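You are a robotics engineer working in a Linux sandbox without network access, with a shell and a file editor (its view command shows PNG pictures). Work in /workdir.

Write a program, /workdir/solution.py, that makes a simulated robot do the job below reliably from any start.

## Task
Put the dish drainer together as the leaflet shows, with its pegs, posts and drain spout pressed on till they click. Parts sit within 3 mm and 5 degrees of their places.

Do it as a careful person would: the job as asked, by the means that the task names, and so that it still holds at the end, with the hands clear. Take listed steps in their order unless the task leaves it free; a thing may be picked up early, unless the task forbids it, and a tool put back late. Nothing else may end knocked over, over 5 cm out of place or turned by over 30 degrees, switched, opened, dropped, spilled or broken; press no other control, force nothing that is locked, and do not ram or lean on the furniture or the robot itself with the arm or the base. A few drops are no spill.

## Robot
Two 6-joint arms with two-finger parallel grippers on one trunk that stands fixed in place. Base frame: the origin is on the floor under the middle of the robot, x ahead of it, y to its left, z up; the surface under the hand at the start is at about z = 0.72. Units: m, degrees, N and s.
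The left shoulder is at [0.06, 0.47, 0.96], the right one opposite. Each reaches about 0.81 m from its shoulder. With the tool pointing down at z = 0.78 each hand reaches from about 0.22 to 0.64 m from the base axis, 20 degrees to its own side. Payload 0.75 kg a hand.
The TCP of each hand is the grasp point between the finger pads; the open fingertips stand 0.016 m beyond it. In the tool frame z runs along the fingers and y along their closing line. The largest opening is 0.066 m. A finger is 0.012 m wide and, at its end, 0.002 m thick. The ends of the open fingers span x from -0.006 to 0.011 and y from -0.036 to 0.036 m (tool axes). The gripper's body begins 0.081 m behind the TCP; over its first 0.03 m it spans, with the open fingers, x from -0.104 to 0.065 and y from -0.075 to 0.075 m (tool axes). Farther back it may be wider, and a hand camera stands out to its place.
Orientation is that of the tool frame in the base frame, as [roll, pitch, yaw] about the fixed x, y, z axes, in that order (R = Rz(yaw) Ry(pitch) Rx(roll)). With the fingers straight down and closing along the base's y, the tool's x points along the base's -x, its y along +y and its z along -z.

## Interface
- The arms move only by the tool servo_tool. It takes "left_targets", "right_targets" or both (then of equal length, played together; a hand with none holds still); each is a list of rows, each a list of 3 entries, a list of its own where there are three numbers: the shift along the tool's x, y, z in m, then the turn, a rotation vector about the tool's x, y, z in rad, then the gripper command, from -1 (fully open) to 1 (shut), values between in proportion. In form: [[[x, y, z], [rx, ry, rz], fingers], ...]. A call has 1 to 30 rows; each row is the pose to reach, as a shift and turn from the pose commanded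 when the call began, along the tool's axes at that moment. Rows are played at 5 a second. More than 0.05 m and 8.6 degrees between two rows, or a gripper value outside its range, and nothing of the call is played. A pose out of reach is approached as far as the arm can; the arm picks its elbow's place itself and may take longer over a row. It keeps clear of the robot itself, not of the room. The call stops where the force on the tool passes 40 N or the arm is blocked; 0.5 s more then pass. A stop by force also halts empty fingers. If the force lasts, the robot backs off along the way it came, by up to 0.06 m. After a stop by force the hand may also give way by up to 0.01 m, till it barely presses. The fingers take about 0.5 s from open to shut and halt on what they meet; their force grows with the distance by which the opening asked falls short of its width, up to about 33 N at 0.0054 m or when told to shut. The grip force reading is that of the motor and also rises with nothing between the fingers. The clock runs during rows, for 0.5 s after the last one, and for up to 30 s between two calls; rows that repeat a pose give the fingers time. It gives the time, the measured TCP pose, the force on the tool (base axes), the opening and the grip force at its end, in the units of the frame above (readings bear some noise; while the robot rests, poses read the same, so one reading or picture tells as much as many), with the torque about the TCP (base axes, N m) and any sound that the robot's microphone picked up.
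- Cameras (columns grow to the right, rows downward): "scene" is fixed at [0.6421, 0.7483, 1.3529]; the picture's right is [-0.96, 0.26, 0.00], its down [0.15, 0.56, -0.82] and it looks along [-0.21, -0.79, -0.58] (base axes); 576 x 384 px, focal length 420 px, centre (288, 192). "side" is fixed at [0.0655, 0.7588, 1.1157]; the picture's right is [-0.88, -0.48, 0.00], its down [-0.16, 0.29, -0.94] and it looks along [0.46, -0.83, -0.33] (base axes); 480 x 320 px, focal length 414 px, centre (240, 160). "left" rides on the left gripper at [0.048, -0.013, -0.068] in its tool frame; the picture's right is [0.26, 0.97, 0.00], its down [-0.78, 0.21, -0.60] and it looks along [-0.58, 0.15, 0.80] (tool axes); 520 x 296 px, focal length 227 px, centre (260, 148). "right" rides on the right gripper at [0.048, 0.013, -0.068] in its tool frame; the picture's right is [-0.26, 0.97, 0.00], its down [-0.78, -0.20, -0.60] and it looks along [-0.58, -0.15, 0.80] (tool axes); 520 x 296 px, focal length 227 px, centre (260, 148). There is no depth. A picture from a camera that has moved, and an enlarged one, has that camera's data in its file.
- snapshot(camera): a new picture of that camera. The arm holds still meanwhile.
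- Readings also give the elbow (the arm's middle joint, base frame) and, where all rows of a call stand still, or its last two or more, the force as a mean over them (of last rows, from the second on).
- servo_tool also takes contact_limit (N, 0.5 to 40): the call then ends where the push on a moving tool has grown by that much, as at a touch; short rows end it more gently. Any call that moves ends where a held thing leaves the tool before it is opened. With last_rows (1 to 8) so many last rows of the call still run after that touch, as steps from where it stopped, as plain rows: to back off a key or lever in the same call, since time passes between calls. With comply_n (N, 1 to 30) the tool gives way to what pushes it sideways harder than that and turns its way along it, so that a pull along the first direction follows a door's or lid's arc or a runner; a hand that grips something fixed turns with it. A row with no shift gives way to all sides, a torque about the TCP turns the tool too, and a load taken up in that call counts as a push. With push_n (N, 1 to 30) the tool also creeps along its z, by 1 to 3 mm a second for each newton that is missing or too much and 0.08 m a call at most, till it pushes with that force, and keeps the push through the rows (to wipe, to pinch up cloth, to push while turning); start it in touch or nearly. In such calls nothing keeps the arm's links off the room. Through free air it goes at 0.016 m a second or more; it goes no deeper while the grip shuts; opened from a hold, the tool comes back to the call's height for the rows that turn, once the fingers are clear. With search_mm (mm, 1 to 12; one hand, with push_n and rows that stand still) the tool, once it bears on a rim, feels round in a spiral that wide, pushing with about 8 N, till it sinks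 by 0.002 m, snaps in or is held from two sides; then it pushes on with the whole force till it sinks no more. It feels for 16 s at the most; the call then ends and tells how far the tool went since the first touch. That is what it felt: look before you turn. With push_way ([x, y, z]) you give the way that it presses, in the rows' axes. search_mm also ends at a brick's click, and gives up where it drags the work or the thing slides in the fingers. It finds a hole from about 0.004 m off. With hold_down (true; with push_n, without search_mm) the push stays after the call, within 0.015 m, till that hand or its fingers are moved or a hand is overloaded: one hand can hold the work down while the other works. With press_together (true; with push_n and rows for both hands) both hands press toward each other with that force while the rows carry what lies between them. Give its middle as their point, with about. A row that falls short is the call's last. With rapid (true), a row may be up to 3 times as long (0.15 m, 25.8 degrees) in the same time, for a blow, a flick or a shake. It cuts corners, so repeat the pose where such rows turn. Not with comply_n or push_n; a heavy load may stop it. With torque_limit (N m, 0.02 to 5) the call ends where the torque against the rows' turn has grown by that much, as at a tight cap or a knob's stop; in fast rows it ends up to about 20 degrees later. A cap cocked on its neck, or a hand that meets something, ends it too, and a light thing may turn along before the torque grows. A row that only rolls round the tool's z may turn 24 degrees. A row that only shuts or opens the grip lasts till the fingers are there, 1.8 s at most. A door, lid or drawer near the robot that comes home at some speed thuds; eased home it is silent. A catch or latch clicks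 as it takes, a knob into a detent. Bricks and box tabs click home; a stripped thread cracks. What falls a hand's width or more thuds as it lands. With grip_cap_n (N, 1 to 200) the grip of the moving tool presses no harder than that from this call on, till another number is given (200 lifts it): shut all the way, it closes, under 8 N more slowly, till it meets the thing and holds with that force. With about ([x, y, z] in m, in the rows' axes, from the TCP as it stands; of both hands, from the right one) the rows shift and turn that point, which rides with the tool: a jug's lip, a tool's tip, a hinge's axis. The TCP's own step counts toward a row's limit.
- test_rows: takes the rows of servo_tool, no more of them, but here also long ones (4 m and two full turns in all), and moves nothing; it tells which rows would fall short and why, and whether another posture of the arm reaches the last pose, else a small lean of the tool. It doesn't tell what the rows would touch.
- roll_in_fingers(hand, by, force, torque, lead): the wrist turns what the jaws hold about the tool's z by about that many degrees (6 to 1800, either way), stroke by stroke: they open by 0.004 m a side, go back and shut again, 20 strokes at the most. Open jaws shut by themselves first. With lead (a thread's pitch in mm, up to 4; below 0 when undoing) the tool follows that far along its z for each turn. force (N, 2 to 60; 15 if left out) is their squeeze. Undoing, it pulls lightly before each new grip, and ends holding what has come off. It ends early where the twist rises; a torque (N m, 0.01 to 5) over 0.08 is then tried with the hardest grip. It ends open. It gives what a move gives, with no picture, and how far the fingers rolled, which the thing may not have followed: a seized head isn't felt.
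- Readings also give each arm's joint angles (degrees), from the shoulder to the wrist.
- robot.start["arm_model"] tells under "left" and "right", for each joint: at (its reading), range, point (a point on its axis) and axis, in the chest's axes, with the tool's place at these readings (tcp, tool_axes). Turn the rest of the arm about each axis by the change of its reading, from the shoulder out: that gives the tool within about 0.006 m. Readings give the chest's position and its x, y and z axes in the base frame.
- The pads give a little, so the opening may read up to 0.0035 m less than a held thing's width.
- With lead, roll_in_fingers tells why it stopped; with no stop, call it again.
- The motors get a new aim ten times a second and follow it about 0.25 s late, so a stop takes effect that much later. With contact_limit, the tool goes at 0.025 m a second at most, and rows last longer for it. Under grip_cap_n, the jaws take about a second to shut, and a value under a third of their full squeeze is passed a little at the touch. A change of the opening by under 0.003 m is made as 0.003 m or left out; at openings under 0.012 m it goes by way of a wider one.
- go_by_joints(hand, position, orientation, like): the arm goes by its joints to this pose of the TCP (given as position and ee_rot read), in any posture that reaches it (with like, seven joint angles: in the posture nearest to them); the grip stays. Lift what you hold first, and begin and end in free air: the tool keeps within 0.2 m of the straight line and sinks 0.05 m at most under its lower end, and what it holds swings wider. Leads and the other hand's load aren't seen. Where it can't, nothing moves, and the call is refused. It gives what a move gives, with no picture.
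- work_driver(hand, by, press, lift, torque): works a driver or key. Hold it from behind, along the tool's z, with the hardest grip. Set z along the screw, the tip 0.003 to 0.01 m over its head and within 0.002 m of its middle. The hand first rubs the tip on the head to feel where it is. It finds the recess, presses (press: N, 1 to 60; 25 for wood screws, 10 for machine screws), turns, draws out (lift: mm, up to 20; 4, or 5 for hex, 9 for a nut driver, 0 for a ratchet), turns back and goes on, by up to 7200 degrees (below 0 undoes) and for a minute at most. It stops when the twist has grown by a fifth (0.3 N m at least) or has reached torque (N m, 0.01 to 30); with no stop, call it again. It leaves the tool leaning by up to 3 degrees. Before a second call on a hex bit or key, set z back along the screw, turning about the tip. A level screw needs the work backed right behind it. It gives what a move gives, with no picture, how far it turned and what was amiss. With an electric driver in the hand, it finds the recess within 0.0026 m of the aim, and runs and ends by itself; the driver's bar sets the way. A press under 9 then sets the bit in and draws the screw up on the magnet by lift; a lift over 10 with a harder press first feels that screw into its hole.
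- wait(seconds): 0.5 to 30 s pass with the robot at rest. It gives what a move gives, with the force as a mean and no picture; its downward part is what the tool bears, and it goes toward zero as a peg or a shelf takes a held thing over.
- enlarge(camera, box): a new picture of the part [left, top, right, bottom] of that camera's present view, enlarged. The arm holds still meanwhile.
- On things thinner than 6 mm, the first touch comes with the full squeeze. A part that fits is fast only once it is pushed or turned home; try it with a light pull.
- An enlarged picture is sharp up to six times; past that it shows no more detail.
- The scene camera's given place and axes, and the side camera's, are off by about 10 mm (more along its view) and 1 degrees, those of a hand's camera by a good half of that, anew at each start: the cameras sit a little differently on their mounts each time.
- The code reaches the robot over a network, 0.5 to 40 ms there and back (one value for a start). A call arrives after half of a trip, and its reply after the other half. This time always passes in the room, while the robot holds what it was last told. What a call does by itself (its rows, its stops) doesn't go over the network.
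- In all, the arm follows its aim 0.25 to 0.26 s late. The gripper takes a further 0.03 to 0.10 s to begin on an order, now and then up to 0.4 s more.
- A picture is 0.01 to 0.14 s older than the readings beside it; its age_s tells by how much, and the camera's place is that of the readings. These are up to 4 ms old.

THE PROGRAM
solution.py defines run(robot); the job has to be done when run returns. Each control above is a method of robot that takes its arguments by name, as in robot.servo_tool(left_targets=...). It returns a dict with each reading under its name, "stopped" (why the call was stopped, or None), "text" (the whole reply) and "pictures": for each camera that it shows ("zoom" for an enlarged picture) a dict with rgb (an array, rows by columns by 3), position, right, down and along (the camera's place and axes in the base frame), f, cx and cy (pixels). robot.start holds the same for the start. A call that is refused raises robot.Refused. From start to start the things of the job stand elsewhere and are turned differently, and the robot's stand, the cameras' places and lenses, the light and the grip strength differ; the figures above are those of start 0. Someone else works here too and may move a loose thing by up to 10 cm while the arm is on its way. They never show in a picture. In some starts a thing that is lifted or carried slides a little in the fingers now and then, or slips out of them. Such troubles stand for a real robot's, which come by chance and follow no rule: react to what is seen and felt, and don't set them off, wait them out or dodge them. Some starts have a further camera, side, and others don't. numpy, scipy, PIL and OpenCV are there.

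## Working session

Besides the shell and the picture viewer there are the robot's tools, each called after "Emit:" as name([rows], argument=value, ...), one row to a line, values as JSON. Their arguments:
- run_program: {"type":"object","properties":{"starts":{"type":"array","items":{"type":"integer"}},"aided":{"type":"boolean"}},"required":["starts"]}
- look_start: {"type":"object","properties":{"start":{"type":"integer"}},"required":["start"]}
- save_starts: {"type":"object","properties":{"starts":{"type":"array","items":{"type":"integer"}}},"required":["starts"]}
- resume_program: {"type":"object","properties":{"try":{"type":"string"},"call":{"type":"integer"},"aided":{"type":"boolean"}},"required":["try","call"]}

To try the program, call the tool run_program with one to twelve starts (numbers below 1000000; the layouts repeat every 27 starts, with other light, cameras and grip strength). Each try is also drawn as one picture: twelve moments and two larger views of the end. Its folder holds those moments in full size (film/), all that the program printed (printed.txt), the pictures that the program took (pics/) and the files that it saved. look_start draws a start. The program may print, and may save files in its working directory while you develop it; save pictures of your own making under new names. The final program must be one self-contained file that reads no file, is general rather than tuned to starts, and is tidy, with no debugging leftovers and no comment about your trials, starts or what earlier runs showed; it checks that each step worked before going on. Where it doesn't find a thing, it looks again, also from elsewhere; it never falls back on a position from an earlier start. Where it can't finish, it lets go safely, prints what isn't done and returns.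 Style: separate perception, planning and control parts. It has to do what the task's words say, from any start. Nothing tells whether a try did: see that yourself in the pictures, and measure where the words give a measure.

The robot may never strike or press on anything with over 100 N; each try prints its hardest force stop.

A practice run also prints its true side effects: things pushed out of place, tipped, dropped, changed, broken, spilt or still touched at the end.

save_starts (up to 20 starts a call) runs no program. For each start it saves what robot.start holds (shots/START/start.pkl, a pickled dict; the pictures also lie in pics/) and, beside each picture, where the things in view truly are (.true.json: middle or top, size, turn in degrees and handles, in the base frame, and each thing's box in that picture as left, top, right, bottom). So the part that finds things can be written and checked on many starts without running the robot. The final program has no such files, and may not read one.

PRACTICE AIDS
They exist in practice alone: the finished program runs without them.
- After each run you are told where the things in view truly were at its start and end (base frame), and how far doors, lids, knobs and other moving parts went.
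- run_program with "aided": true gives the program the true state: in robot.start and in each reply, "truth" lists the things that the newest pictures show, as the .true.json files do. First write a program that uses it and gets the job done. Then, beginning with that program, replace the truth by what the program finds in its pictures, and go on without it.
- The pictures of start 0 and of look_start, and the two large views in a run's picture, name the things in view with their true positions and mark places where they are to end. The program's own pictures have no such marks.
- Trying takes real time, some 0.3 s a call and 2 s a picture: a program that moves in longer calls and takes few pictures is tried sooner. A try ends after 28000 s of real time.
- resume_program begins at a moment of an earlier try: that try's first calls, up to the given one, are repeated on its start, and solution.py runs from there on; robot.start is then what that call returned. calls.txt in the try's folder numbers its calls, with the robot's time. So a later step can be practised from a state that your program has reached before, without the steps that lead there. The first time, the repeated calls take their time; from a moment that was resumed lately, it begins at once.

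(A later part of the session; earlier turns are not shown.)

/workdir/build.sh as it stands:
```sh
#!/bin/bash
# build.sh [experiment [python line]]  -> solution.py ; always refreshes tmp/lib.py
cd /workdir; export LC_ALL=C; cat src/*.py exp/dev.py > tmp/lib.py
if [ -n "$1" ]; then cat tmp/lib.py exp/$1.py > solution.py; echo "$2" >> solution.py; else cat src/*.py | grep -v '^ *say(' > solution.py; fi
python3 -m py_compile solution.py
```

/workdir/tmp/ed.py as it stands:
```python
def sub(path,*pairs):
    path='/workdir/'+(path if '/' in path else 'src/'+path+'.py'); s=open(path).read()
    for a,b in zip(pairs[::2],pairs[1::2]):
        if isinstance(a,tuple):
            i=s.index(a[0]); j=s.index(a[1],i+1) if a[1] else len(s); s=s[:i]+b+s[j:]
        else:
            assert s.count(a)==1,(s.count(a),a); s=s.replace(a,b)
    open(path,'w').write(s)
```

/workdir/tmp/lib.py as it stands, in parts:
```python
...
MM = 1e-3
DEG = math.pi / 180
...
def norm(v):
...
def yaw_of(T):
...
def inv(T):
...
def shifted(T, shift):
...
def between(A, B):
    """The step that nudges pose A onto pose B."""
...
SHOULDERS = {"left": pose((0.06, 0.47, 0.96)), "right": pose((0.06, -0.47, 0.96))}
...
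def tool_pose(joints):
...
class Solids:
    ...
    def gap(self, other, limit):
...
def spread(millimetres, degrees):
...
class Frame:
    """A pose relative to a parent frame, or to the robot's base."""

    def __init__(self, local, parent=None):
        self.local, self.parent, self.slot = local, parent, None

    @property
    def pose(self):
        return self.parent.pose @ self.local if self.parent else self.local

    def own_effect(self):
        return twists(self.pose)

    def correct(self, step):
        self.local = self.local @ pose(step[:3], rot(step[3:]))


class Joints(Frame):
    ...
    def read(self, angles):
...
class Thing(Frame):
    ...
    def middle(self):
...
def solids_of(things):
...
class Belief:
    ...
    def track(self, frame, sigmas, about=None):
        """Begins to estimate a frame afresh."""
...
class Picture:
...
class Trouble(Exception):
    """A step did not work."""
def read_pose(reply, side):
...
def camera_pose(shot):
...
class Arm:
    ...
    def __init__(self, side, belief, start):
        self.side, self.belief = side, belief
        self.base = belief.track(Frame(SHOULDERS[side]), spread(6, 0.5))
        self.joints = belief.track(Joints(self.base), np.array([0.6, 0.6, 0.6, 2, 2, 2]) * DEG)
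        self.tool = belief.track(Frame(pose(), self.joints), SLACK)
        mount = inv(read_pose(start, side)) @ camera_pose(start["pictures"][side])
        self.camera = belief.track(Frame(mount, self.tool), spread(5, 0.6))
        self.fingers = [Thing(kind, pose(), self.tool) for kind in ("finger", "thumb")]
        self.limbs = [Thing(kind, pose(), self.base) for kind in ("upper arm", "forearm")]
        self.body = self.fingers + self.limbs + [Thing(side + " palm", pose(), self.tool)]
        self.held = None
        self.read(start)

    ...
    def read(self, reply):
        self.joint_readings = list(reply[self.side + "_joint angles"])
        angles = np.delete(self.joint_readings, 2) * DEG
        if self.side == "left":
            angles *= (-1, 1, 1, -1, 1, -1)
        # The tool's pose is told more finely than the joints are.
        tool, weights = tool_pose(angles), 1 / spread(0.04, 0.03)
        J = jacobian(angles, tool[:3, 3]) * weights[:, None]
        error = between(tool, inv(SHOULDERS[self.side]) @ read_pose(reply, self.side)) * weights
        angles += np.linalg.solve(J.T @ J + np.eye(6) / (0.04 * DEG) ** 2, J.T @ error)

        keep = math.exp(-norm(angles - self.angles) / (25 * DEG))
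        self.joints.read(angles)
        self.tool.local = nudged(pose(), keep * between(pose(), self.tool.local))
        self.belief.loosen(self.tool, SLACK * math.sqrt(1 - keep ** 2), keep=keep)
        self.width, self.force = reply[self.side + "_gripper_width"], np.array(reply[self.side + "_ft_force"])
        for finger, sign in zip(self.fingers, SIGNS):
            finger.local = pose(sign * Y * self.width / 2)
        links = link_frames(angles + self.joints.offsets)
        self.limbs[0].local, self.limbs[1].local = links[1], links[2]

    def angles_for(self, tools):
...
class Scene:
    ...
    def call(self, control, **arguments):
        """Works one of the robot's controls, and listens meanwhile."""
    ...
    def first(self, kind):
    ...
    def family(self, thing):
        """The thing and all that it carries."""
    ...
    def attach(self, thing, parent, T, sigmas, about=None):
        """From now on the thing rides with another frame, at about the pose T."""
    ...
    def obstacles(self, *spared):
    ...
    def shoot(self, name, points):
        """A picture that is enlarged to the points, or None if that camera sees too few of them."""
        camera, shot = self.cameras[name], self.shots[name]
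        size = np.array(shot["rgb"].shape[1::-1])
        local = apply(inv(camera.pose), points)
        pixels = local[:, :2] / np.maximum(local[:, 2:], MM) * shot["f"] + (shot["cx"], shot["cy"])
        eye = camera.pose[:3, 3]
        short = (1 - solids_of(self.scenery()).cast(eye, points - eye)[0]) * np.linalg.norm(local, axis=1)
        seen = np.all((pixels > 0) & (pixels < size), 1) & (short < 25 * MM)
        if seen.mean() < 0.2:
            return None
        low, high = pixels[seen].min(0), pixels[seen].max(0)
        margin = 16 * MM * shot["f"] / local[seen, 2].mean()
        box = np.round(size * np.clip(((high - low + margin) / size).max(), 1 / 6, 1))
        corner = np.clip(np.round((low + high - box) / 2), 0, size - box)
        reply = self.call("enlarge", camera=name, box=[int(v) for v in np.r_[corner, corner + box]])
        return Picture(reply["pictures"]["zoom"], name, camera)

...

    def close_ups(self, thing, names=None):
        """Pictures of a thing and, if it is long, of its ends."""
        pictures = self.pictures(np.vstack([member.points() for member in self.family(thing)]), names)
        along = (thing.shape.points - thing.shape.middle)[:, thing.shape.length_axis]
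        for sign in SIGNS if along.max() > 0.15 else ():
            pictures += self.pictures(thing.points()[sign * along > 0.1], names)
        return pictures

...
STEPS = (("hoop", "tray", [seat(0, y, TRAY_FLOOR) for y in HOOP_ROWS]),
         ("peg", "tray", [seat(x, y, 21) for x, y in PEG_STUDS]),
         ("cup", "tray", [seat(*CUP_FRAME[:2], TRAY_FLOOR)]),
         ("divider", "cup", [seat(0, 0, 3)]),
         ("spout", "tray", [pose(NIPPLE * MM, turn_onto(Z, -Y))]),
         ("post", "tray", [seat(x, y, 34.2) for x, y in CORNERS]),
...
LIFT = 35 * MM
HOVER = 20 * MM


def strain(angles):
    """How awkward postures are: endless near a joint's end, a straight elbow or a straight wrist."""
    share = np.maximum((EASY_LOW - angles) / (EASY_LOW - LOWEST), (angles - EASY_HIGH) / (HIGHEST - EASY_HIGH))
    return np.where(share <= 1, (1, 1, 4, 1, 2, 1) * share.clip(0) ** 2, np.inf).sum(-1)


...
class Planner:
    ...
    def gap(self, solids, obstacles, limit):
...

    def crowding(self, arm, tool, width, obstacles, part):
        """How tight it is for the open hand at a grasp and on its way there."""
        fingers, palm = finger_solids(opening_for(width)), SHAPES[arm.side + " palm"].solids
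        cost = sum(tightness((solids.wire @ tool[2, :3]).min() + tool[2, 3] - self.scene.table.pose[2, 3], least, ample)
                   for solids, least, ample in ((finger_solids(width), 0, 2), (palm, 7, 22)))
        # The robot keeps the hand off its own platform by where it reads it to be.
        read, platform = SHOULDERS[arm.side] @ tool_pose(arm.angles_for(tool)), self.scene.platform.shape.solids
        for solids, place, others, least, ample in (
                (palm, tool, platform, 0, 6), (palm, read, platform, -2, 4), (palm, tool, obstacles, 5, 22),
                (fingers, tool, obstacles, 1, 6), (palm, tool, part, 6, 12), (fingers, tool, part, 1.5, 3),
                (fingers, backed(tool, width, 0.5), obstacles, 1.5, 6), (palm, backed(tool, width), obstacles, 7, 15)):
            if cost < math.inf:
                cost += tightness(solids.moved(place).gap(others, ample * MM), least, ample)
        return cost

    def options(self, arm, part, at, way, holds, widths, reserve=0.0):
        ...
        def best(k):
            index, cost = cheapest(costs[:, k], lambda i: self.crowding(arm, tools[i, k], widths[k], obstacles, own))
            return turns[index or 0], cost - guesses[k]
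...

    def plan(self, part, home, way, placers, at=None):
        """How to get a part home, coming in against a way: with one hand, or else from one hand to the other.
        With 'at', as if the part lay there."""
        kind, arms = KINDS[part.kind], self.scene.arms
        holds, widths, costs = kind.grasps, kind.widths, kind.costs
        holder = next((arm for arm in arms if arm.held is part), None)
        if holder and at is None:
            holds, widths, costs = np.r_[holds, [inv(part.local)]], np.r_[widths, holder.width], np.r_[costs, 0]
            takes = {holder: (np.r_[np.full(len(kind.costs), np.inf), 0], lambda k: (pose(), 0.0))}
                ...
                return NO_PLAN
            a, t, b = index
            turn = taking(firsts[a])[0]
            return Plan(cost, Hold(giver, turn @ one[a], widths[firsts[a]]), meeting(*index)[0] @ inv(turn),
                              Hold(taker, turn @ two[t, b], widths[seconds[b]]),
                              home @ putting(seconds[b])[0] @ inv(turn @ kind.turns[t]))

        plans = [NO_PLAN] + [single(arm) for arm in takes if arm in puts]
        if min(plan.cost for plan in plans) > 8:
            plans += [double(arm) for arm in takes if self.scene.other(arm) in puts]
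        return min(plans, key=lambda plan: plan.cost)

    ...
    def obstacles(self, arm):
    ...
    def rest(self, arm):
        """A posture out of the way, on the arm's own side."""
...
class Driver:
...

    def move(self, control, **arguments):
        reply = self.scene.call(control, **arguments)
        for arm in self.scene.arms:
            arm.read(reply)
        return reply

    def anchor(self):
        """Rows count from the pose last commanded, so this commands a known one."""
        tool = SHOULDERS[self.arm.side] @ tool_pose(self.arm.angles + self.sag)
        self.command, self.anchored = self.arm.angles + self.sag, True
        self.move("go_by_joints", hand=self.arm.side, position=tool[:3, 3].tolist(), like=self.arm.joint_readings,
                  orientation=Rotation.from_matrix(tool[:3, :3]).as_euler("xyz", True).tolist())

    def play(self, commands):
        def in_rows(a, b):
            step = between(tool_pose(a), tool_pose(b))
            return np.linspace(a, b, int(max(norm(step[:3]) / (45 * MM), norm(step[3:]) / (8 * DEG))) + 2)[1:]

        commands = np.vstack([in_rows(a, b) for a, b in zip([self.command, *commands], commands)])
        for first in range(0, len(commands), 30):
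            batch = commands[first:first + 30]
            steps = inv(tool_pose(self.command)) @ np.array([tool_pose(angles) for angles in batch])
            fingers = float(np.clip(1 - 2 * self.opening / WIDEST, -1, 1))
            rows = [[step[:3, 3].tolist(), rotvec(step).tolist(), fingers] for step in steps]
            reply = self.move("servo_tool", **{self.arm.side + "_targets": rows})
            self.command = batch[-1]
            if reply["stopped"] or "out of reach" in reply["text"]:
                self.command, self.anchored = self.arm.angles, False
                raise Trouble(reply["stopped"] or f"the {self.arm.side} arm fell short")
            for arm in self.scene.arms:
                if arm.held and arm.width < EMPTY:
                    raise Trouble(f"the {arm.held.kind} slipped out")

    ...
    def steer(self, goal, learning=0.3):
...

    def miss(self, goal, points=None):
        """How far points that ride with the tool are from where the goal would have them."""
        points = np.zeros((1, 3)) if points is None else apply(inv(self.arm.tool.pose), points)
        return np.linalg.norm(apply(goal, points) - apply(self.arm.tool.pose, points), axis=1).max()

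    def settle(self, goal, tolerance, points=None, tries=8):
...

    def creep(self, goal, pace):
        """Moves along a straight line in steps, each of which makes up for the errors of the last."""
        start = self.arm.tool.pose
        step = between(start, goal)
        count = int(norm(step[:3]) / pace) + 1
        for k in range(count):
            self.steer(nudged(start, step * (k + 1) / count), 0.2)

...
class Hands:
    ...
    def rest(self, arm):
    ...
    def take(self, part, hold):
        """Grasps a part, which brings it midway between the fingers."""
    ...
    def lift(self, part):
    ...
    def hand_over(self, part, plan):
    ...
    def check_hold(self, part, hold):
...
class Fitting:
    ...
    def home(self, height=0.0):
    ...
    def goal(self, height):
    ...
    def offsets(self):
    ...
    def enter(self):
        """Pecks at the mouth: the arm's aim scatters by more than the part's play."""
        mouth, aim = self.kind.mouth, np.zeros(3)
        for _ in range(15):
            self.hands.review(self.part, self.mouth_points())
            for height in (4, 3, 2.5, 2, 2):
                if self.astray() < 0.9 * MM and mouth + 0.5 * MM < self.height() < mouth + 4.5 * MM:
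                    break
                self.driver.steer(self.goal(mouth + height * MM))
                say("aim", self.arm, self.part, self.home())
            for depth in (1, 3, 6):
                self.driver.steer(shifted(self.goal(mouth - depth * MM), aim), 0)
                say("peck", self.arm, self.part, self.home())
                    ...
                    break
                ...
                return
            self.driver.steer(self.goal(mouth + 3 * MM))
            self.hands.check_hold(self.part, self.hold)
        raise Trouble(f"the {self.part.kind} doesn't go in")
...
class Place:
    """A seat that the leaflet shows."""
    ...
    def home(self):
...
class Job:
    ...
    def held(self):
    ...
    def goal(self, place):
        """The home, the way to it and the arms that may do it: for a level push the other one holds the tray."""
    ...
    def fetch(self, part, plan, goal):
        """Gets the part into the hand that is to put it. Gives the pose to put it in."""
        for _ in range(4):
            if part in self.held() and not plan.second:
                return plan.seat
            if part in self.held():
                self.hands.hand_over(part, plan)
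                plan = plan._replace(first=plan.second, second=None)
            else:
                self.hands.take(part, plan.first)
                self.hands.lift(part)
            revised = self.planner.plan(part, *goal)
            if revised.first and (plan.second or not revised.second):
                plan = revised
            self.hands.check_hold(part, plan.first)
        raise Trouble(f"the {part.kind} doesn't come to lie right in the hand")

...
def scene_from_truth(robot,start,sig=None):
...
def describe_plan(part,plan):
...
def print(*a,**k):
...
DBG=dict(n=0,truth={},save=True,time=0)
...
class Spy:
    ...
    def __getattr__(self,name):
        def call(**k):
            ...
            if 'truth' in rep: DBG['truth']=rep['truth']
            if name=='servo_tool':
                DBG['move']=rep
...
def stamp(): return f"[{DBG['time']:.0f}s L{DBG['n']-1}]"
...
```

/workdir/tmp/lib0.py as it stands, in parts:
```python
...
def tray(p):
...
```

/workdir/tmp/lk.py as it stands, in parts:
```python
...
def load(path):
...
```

```bash
cd /workdir; c() { sed -E 's/ +/ /g; s/truth-est.*//; s/ G [0-9.]+ w [0-9.]+//; s/\[[0-9]+s L[0-9]+\]//; s/ F \[[^]]*\] off//; s/\] \[.*sup/]/' | paste - - - -; }; grep "L16[2-9]\]" runs/025_start68/log.txt | c; echo; grep "L22[0-5]\]" runs/025_start59/log.txt | c;  echo; grep "L12[2-9]\]" runs/025_start68/log.txt | c
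```

```text
 aim [-0.16 0.68 73.47] 0.66 	 aim [ 0.28 0.45 72.46] 0.66 	 peck [ 0.53 0.5 68.64] 0.66 	 peck [ 0.56 0.39 68.34] 0.66 
 peck [ 1.48 0.93 68.08] 0.66 	 seen [ 1.4 1.34 68.61] 0.62 	 aim [-0.19 -0.95 70.23] 0.69 	 aim [-0.34 -0.96 70.33] 0.69 
 aim [-0. -0.77 70.55] 0.69 	 peck [ 1.26 0.4 68.81] 0.69 	 peck [ 1.35 1.23 68.75] 0.69 	 seen [ 1.83 0.99 68.66] 0.64 
 aim [ 0.97 0.78 72.98] 0.64 	 aim [-1.37 0.76 73.14] 0.64 	 aim [-0.1 0.82 72.75] 0.64 	 peck [ 0.97 0.1 70.74] 0.64 
 peck [ 0.85 0.48 68.65] 0.64 	 peck [ 1.57 0.98 68.57] 0.64 	 seen [ 1.4 1.2 68.72] 0.62 	 aim [-0.99 -0.57 70.12] 0.67 
 aim [ 0.83 -0.15 71.8 ] 0.67 	 peck [ 0.82 -0.13 68.99] 0.67 	 peck [ 0.8 -0.08 68.98] 0.67 	 peck [ 2.09 1.05 68.65] 0.67 
 seen [ 2.25 1.32 68.81] 0.66 			

 aim [ 0.12 0.85 17.85] 0.75 	 peck [-0.36 -0.9 14.31] 0.75 	 peck [-0.9 -1.06 12.81] 0.75 	 peck [-0.91 -1.17 12.78] 0.75 
 seen [-0.9 -0.94 13.08] 0.76 	 peck [-1.14 -0.61 14.18] 0.76 	 peck [-0.87 -0.59 12.68] 0.76 	 peck [-0.83 -0.63 12.65] 0.76 
 seen [-0.84 -0.52 12.86] 0.76 	 peck [-0.79 0.05 14.87] 0.78 	 peck [-0.8 -0.49 12.75] 0.78 	 peck [-0.84 -0.59 12.72] 0.78 
 seen [-0.96 -0.52 12.91] 0.76 			

 aim [ 0.71 -1.16 12.2 ] 0.62 	 aim [ 0.7 -1.06 12.5 ] 0.62 	 aim [ 0.36 -0.76 13.53] 0.62 	 peck [-0.47 -0.25 13.97] 0.62 
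 peck [ 0.06 0.16 12.09] 0.62 	 peck [-0.6 -0.53 11.78] 0.62 	 seen [-0.58 -0.44 11.92] 0.59 	 aim [ 2.14 1.31 13.9 ] 0.65 
 aim [-0.36 2.38 15.47] 0.65 	 aim [ 0.33 0.89 15.49] 0.65 	 aim [-1.01 -0.26 16.36] 0.65 	 aim [ 0.02 1.08 15.51] 0.65 
 peck [-1.41 -0.16 13.65] 0.65 	 peck [-0.69 -0.52 12.71] 0.65 	 peck [-2.25 -1.45 12.69] 0.65 	 seen [-2.12 -1.36 12.72] 0.62 
 aim [ 1.07 0.52 14.7 ] 0.63 	 aim [-0.52 -0.48 15.95] 0.63 	 peck [-1.3 0.67 12.99] 0.63 	 follow cup [0.58, 0.61] True
 seen [-1.29 0.89 13.14] 0.59 	 aim [ 0.16 1.37 14.9 ] 0.64 	 aim [-0.4 0.18 16.1 ] 0.64 	 peck [-1.56 -3.11 16.18] 0.64 
 seen [-0.8 -2.78 15.85] 0.57 			
```

```bash
cd /workdir/tmp && python3 - <<'E'
from ed import sub
sub('n_skill','''"""Pecks at the mouth: the arm's aim scatters by more than the part's play."""''',
'''"""Pecks at the mouth, each time allowing for the last misses: the arm strays by more than the part's play."""''',
'''            self.driver.steer(self.goal(mouth + 3 * MM))
''','''            aim = np.clip(aim - 0.5 * self.home()[:3, :2] @ self.offsets()[:, :2].mean(0), -2 * MM, 2 * MM)
            self.driver.steer(self.goal(mouth + 3 * MM))
''')
sub('k_plan','(1, 1, 4, 1, 2, 1)','(1, 1.5, 8, 1, 2, 1)',
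'def crowding(self, arm, tool, width, obstacles, part):','def crowding(self, arm, tool, width, obstacles, part, reserve):',
'''        read, platform = SHOULDERS[arm.side] @ tool_pose(arm.angles_for(tool)), self''','''        read, platform = SHOULDERS[arm.side] @ tool_pose(arm.angles_for(tool) + reserve), self''',
'widths[k], obstacles, own))','widths[k], obstacles, own, reserve))')
sub('m_control',('        def in_rows(a, b):','        for first in'),'''        def in_rows(a, b):
            step = between(tool_pose(a), tool_pose(b))
            lengths = norm(step[:3]) / (45 * MM), norm(step[3:]) / (8 * DEG), np.abs(b - a)[:3].max() / (4 * DEG)
            return np.linspace(a, b, int(max(lengths)) + 2)[1:]

        commands = np.vstack([in_rows(a, b) for a, b in zip([self.command, *commands], commands)])
        if np.abs(np.diff([self.command, *commands], axis=0)[-2:, :3]).max() > 1.5 * DEG:
            commands = np.r_[commands, commands[-1:], commands[-1:]]  # Time to come to rest.
''',
('    def move(self','    def anchor('),'','self.move("go_by','self.scene.move("go_by','''like=self.arm.joint_readings,
                  orientation''','''like=self.arm.joint_readings,
                        orientation''','self.move("servo','self.scene.move("servo',
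('    def miss(self','    def creep('),'''    def settle(self, goal, tolerance, tries):
        for _ in range(tries):
            if norm(between(self.arm.tool.pose, goal)[:3]) < tolerance:
                return
            self.steer(goal)

''')
sub('g_scene','''        mount = inv(read_pose(start, side)) @ camera_pose(start["pictures"][side])
        self.camera = belief.track(Frame(mount, self.tool)''','''        self.mount = inv(read_pose(start, side)) @ camera_pose(start["pictures"][side])
        self.camera = belief.track(Frame(self.mount, self.tool)''',
'''        angles = np.delete(self.joint_readings, 2) * DEG
''','''        self.camera_reading = (read_pose(reply, self.side) @ self.mount)[:3, 3]
        angles = np.delete(self.joint_readings, 2) * DEG
''',
'''    @property
    def things(self):''','''    def move(self, control, **arguments):
        reply = self.call(control, **arguments)
        for arm in self.arms:
            arm.read(reply)
        return reply

    @property
    def things(self):''',
('        return Picture(reply["pictures"]','    def close_ups'),'''        return reply["pictures"]["zoom"]

    def pictures(self, points, names=None):
        """Pictures of some points, taken anew if a hand has moved on since it was read."""
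        for _ in range(3):
            shots = {name: shot for name in names or self.cameras if (shot := self.shoot(name, points))}
            if all(norm(shots[arm.side]["position"] - arm.camera_reading) < 0.6 * MM for arm in self.arms if arm.side in shots):
                break
            self.move("wait", seconds=0.5)
        return [Picture(shot, name, self.cameras[name]) for name, shot in shots.items()]

''')
sub('p_task',('        for _ in range(4):\n            if part in','        raise Trouble(f"the {part.kind} doesn\'t come'),'''        for _ in range(4):
            passed = part in self.held()
            if passed and not plan.second:
                return plan.seat
            if passed:
                self.hands.hand_over(part, plan)
                plan = plan._replace(first=plan.second, second=None)
            else:
                self.hands.take(part, plan.first)
                self.hands.lift(part)
            revised = self.planner.plan(part, *goal, bearable=math.inf if passed else BEARABLE)
            plan = revised if revised.first else plan
            self.hands.check_hold(part, plan.first)
''')
sub('k_plan','def plan(self, part, home, way, placers, at=None):','def plan(self, part, home, way, placers, at=None, bearable=BEARABLE):',
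'if min(plan.cost for plan in plans) > 8:','if min(plan.cost for plan in plans) >= bearable:',
'HOVER = 20 * MM\n','HOVER = 20 * MM\nBEARABLE = 8  # Beyond this cost it may pay to pass a part to the other hand.\n')
sub('exp/dev.py',"            if name=='servo_tool':","            if name=='wait': print(stamp(),'WAIT')\n            if name=='enlarge' and 'keys' not in DBG: DBG['keys']=1; print(list(rep),list(rep['pictures']['zoom']))\n            if name=='servo_tool':")
E
cd ..; ./build.sh main; cd tmp; cat > t5.py <<'E'
from lib import *
import sys,types
def world(st,n):
    sc=scene_from_truth(types.SimpleNamespace(start=pickle.load(open(f'../shots/{st}/start.pkl','rb'))),st)
    places=[Place(sc,k,b,s) for k,b,ss in STEPS for s in ss]; done=[]
    for p in places[:n]:
        t=max((t for t in sc.things if t.kind==p.kind and t not in done),key=lambda t:t.middle[0]); done.append(t); sc.attach(t,p.base,p.home,spread(1,1))
    return sc,places,done,Planner(sc)
if __name__=='__main__':
  for st,n,shifts in ((6,15,[(0,0),(15,0),(30,0),(45,0)]),(8,15,[(0,0),(20,0),(40,0)]),(23,7,[(0,0),(-20,0),(0,-20),(0,-35),(0,20),(0,35),(-20,-20),(-20,20)])):
    sc,places,done,P=world(st,n); p=places[n]; tray=sc.first('tray'); T=tray.pose
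    part=[t for t in sc.things if t.kind==p.kind and t not in done][0]; print(st,part.middle,yaw_of(part.pose)/DEG)
    for s in shifts:
        sc.attach(tray,sc.table,shifted(T,np.r_[s,0]*MM),spread(1,1)); t=time.time()
        plan=P.plan(part,p.home,Z*0.035,sc.arms); print('  ',s,'gap %.0f'%(solids_of(sc.family(tray)).gap(solids_of(sc.obstacles(*sc.family(tray))),0.05)/MM),'%.1f %.0fs'%(plan.cost,time.time()-t),plan.first and describe_plan(part,plan)[-150:])
E
python3 t5.py
```

```text
6 [ 0.24 -0.01  0.73] -96.0
   (0, 0) gap 21 inf 8s None
   (15, 0) gap 35 5.0 2s l tilt 22 roll -10 q [-55, 35, 109, -40, 33, 73] at [-87, 1, 13] -> l tilt 22 roll -10 q [-42, 21, 109, -29, 48, 65]
   (30, 0) gap 31 4.9 2s l tilt 22 roll 10 q [-55, 35, 110, -41, 32, -106] at [-87, 1, 13] -> l tilt 22 roll 10 q [-40, 22, 107, -29, 49, -113]
   (45, 0) gap 17 4.9 2s l tilt 22 roll 10 q [-55, 35, 110, -41, 32, -106] at [-87, 1, 13] -> l tilt 22 roll 10 q [-39, 24, 104, -28, 51, -113]
8 [ 0.23 -0.11  0.73] -91.0
   (0, 0) gap 43 15.6 8s r tilt 38 roll 25 q [31, 31, 133, 68, 42, -113] at [109, 3, 15] -> r tilt 38 roll 25 q [33, 22, 112, 47, 58, -80]
   (20, 0) gap 40 8.8 6s l tilt 22 roll 20 q [-64, 59, 58, -25, 65, -144] at [-43, 3, 13] -> l tilt 22 roll 20 q [-53, 48, 59, -22, 78, -139]
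   (40, 0) gap 22 8.5 5s r tilt 20 roll 20 q [56, 40, 99, 21, 54, -47] at [0, 3, 13] -> r tilt 20 roll 20 q [50, 48, 58, 15, 87, -42]
23 [0.47 0.55 0.76] -79.0
   (0, 0) gap 21 inf 0s None
   (-20, 0) gap 21 9.1 0s  roll 0 q [-51, 36, 70, -24, 51, -130] | r tilt 49 roll 0 q [38, 17, 102, 60, 43, -91] at [0, -11, 61] -> r tilt 50 roll 0 q [31, 63, 48, 55, 53, -88]
   (0, -20) gap 24 10.4 0s  roll 0 q [-51, 36, 70, -24, 51, -130] | r tilt 49 roll 0 q [38, 17, 102, 60, 43, -91] at [0, -11, 61] -> r tilt 50 roll 0 q [28, 66, 43, 54, 57, -88]
   (0, -35) gap 16 9.2 0s  roll 0 q [-51, 36, 70, -24, 51, -130] | r tilt 49 roll 0 q [38, 17, 102, 60, 43, -91] at [0, -11, 61] -> r tilt 50 roll 0 q [27, 63, 48, 55, 56, -91]
   (0, 20) gap 20 inf 0s None
   (0, 35) gap 18 7.2 0s l tilt 30 roll 0 q [27, 35, 101, -34, 58, -52] at [-12, 0, 60] -> l tilt 30 roll 0 q [-48, 67, 32, 25, 62, 123]
   (-20, -20) gap 20 8.9 0s  roll 0 q [-51, 36, 70, -24, 51, -130] | r tilt 49 roll 0 q [38, 17, 102, 60, 43, -91] at [0, -11, 61] -> r tilt 50 roll 0 q [29, 61, 54, 57, 53, -92]
   (-20, 20) gap 22 6.4 0s l tilt 30 roll 0 q [27, 35, 101, -34, 58, -52] at [-12, 0, 60] -> l tilt 30 roll 0 q [-51, 66, 34, 26, 62, 121]
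```

```bash
cd /workdir; ls; wc -l src/*.py exp/*.py; cat build.sh
```

```text
__pycache__
build.sh
exp
pics
runs
shots
solution.py
src
start0
tmp
   106 src/a_geom.py
    48 src/b_arm.py
   146 src/c_shape.py
   217 src/d_models.py
   128 src/e_belief.py
   174 src/f_vision.py
   111 src/fa_find.py
   244 src/g_scene.py
    75 src/j_parts.py
   307 src/k_plan.py
   112 src/m_control.py
   300 src/n_skill.py
   259 src/p_task.py
    50 exp/collect.py
   151 exp/dev.py
    53 exp/e1.py
    57 exp/e2.py
    15 exp/e3.py
    19 exp/e4.py
    32 exp/e5.py
    13 exp/e6.py
    21 exp/e7.py
   174 exp/eng0.py
    26 exp/fine.py
    39 exp/grip.py
    37 exp/kin0.py
    22 exp/main.py
   122 exp/models0.py
    38 exp/press.py
    19 exp/rec.py
    38 exp/steps.py
  3153 total
#!/bin/bash
# build.sh [experiment [python line]]  -> solution.py ; always refreshes tmp/lib.py
cd /workdir; export LC_ALL=C; cat src/*.py exp/dev.py > tmp/lib.py
if [ -n "$1" ]; then cat tmp/lib.py exp/$1.py > solution.py; echo "$2" >> solution.py; else cat src/*.py | grep -v '^ *say(' > solution.py; fi
python3 -m py_compile solution.py
```

```bash
cd /workdir; cat src/p_task.py
```

```text
# =============================================================================
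# Control, 3: looking round the table, and the job step by step.
# =============================================================================

LOOKOUTS = [(spot, 0.2, steep) for steep in (65, 45)
            for spot in ((0.47, 0), (0.42, 0.34), (0.5, -0.34), (0.7, 0), (0.28, -0.15), (0.28, 0.15), (0.66, 0.42),
                         (0.66, -0.42), (0.32, 0.55), (0.32, -0.55))]
OVER_LEAFLET, OVER_PARTS = 0.31, 0.18


def freedom_of(thing):
    return FREE if thing.kind in SIDES_UP else LEVEL


class Lookout:
    def __init__(self, hands):
        self.hands, self.scene = hands, hands.scene
        self.given_up = []

    def face(self, points, steep, lines):
        """Turns the free hands' cameras on some points, along other lines of sight than those listed so far."""
        middle, height = points.mean(0), OVER_LEAFLET if self.scene.first("leaflet") in self.scene.missing else OVER_PARTS
        for arm in sorted(self.scene.arms, key=lambda arm: norm(arm.base.pose[:3, 3] - middle)):
            with contextlib.suppress(Trouble):
                if arm.held:
                    self.hands.rest(arm)
                else:
                    self.hands.watch(arm, points, steep=steep * DEG, shun=lines, height=height)
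                    lines.append(middle - arm.camera.pose[:3, 3])

    def photograph(self, spot, radius, steep):
        """The centre of a patch of the table, and pictures of it."""
        centre = np.r_[spot[:2], self.scene.table.pose[2, 3]]
        patch = np.mgrid[-1:1:7j, -1:1:7j, 1:3:2j].reshape(3, -1).T * (radius, radius, 0.02)
        self.face(centre + 0.7 * patch, steep, [])
        pictures = self.scene.pictures(centre + 1.3 * patch)
        self.scene.fit(pictures, 0.03)
        return centre, pictures

    def take_bearings(self):
        """Finds the tray with any one camera. Looking at it from several sides then brings them all into line."""
        scene, tray, lines = self.scene, self.scene.first("tray"), []
        for spot, radius, steep in LOOKOUTS:
            centre, pictures = self.photograph(spot, radius, steep)
            if any(scene.find(tray, strewn(rests_of(tray), centre, radius), LEVEL, [picture]) for picture in pictures):
                break
        else:
            raise Trouble("the tray isn't to be found")
        useful = set(SHOULDERS)
        for steep in (None, 40, 75, 50):
            if steep:
                self.face(tray.points()[::20], steep, lines)
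            useful.update(name for name in scene.cameras if scene.align(name, tray))
        scene.cameras = {name: camera for name, camera in scene.cameras.items() if name in useful}

    def wanted(self):
        return [thing for thing in self.scene.kit if thing in self.scene.missing and thing not in self.given_up]

    def scan(self, spot, radius, steep, anyhow):
        """Searches a patch of the table for what is missing: standing as usual, or else lying anyhow."""
        centre, pictures = self.photograph(spot, radius, steep)
        absent = []
        for thing in self.wanted():
            if anyhow and norm((thing.middle - centre)[:2]) < radius:
                guesses = scattered(np.tile(thing.pose, (GUESSES // 3, 1, 1)), thing.shape.middle, spread(10, 12) * freedom_of(thing))
                if self.scene.find(thing, guesses, freedom_of(thing), pictures):
                    continue
            guesses = strewn(rests_of(thing)[:None if anyhow else 1], centre, radius)
            if thing.kind in absent or self.scene.find(thing, guesses, LEVEL, pictures):
                continue
            absent.append(thing.kind)
            if anyhow and thing.kind in SIDES_UP:
                guesses = scattered(pose(Z * 22 * MM) @ guesses, thing.shape.middle, spread((0, 0, 10), 12))
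                self.scene.find(thing, guesses, FREE, pictures)

    def survey(self):
        self.take_bearings()
        for view in LOOKOUTS:
            if self.wanted():
                self.scan(*view, anyhow=False)

    def seek(self):
        """Looks for lost things: near where they were, from several sides, and then everywhere."""
        views = [(thing.middle, radius, steep) for radius, steep in ((0.11, 65), (0.2, 65), (0.07, 40), (0.11, 80))
                 for thing in self.wanted() if thing.local[:2, 3].any()]
        for view in views + LOOKOUTS:
            if self.wanted():
                self.scan(*view, anyhow=True)
        self.given_up += self.wanted()

    def check(self):
        """Makes sure that nothing has been moved meanwhile."""
        scene = self.scene
        matches = scene.fit(scene.pictures(np.vstack([thing.points()[::5] for thing in scene.things])), 0.03)
        for thing in scene.things:
            family = scene.family(thing)
            merit = support(matches, family)
            doubted = thing.parent is scene.table if merit is None else merit < CONVINCING
            if doubted and family[-1].kind in KINDS and thing in scene.things:
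                with contextlib.suppress(Trouble):
                    self.hands.confirm(thing)
        self.seek()


class Place:
    """A seat that the leaflet shows."""

    def __init__(self, scene, kind, base, seat):
        self.scene, self.kind, self.base, self.seat = scene, kind, scene.first(base), seat
        self.tries, self.presses, self.clicked = 0, 0, False

    @property
    def home(self):
        return self.base.pose @ self.seat

    def offset(self, part):
        return inv(KINDS[self.kind].nearest(self.home, part.pose)) @ part.pose

    @property
    def part(self):
        """The part that has entered this seat, if any."""
        return next((thing for thing in self.scene.things
                     if thing.kind == self.kind and KINDS[self.kind].entered(self.offset(thing))), None)

    def done(self):
        """Whether a part sits well; after several tries, whether it is within the job's bounds at all.
        A click may go unheard, so a part that stays home after two full presses counts as fast, too."""
        part = self.part
        if not part or part.parent is not self.base or (KINDS[self.kind].clicks and not self.clicked and self.presses < 2):
            return False
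        offset, share = self.offset(part), 0.72 if self.tries < 6 else 0.9
        shift = norm(apply(offset, part.shape.middle) - part.shape.middle)
        turn = angle_between(offset[:3, 2], Z) if len(KINDS[self.kind].turns) > 4 else norm(rotvec(offset))
        return shift < share * 3 * MM and turn < share * 5 * DEG


class Job:
    MOST_TRIES = 10

    def __init__(self, robot):
        self.scene = Scene(robot)
        self.planner = Planner(self.scene)
        self.hands = Hands(self.scene, self.planner)
        self.lookout = Lookout(self.hands)
        self.places = [Place(self.scene, kind, base, seat) for kind, base, seats in STEPS for seat in seats]

    def held(self):
        return [arm.held for arm in self.scene.arms if arm.held]

    def spares(self, kind):
        used = [place.part for place in self.places]
        return [thing for thing in self.scene.things if thing.kind == kind and thing not in used]

    def goal(self, place):
        """The home, the way to it and the arms that may do it: for a level push the other one holds the tray."""
        axis = place.home[:3, 2]
        placers = [arm for arm in self.scene.arms if axis[2] > 0.5 or self.planner.hold(self.scene.other(arm), place.base)]
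        return place.home, axis * (KINDS[place.kind].mouth + HOVER), placers

    def fetch(self, part, plan, goal):
        """Gets the part into the hand that is to put it. Gives the pose to put it in."""
        for _ in range(4):
            passed = part in self.held()
            if passed and not plan.second:
                return plan.seat
            if passed:
                self.hands.hand_over(part, plan)
                plan = plan._replace(first=plan.second, second=None)
            else:
                self.hands.take(part, plan.first)
                self.hands.lift(part)
            revised = self.planner.plan(part, *goal, bearable=math.inf if passed else BEARABLE)
            plan = revised if revised.first else plan
            self.hands.check_hold(part, plan.first)
        raise Trouble(f"the {part.kind} doesn't come to lie right in the hand")

    def move_aside(self, part, *onward):
        plan = self.planner.stopover(part, *onward)
        if not plan.first:
            raise Trouble(f"there is no way to handle the {part.kind}")
        self.hands.lay_down(part, self.fetch(part, plan, (plan.seat, Z * LIFT, self.scene.arms)))

    def fill(self, place):
        if self.held() and self.held()[0].kind != place.kind:
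            return self.move_aside(self.held()[0])
        goal, entered = self.goal(place), place.part
        parts = [entered] if entered else self.held() or self.spares(place.kind)
        if not parts or place.base not in self.scene.things:
            raise Trouble(f"the {place.base.kind if parts else place.kind} isn't to be found")
        part, plan = min(((part, self.planner.plan(part, *goal)) for part in parts),
                         key=lambda choice: choice[1].cost + norm(choice[0].middle - place.home[:3, 3]))
        if entered and not plan.first:
            raise Trouble(f"there is no room to set the {part.kind} right")
        if not plan.first:
            return self.move_aside(part, *goal)
        base = place.base.pose
        if entered and not self.held():
            self.hands.take(part, plan.first)
        target = KINDS[place.kind].nearest(goal[0], part.pose) if entered else self.fetch(part, plan, goal)
        fitting = Fitting(self.hands, part, place.base, inv(base) @ target)
        try:
            fitting.run()
        finally:
            place.clicked |= fitting.clicked()
            place.presses += fitting.pressed
        self.hands.confirm(part)

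    def inspect(self):
        """Looks over the finished work from close by."""
        tray = self.scene.first("tray")
        for arm in self.scene.arms:
            self.hands.watch(arm, tray.points()[::20] + Z * 0.04, steep=45 * DEG, height=0.16)
        for thing in self.scene.family(tray):
            self.hands.confirm(thing)

    def next_place(self):
        """The first place that is empty, or whose part can be set right now."""
        for place in self.places:
            part, hopeful = place.part, place.tries < self.MOST_TRIES
            if not part:
                return place if hopeful else None
            if hopeful and not place.done() and self.held() in ([], [part]):
                return place

    def work(self):
        self.lookout.survey()
        for _ in range(self.MOST_TRIES * len(self.places)):
            try:
                self.lookout.check()
                if not (place := self.next_place()):
                    return
                place.tries += 1
                self.fill(place)
                if all(place.done() for place in self.places):
                    self.inspect()
            except Trouble as trouble:
                print(f"Trying again: {trouble}")
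                self.hands.recover()

    def finish(self):
        for part in self.held():
            with contextlib.suppress(Trouble):
                self.move_aside(part)
        for arm in self.scene.arms:
            with contextlib.suppress(Trouble):
                self.hands.rest(arm)
        left = [place.kind for place in self.places if not place.done()]
        print("Not done: " + ", ".join(left) if left else "The drainer is put together.")


def run(robot):
    job = Job(robot)
    try:
        job.work()
    except Trouble as trouble:
        print(f"Giving up: {trouble}")
    job.finish()
```

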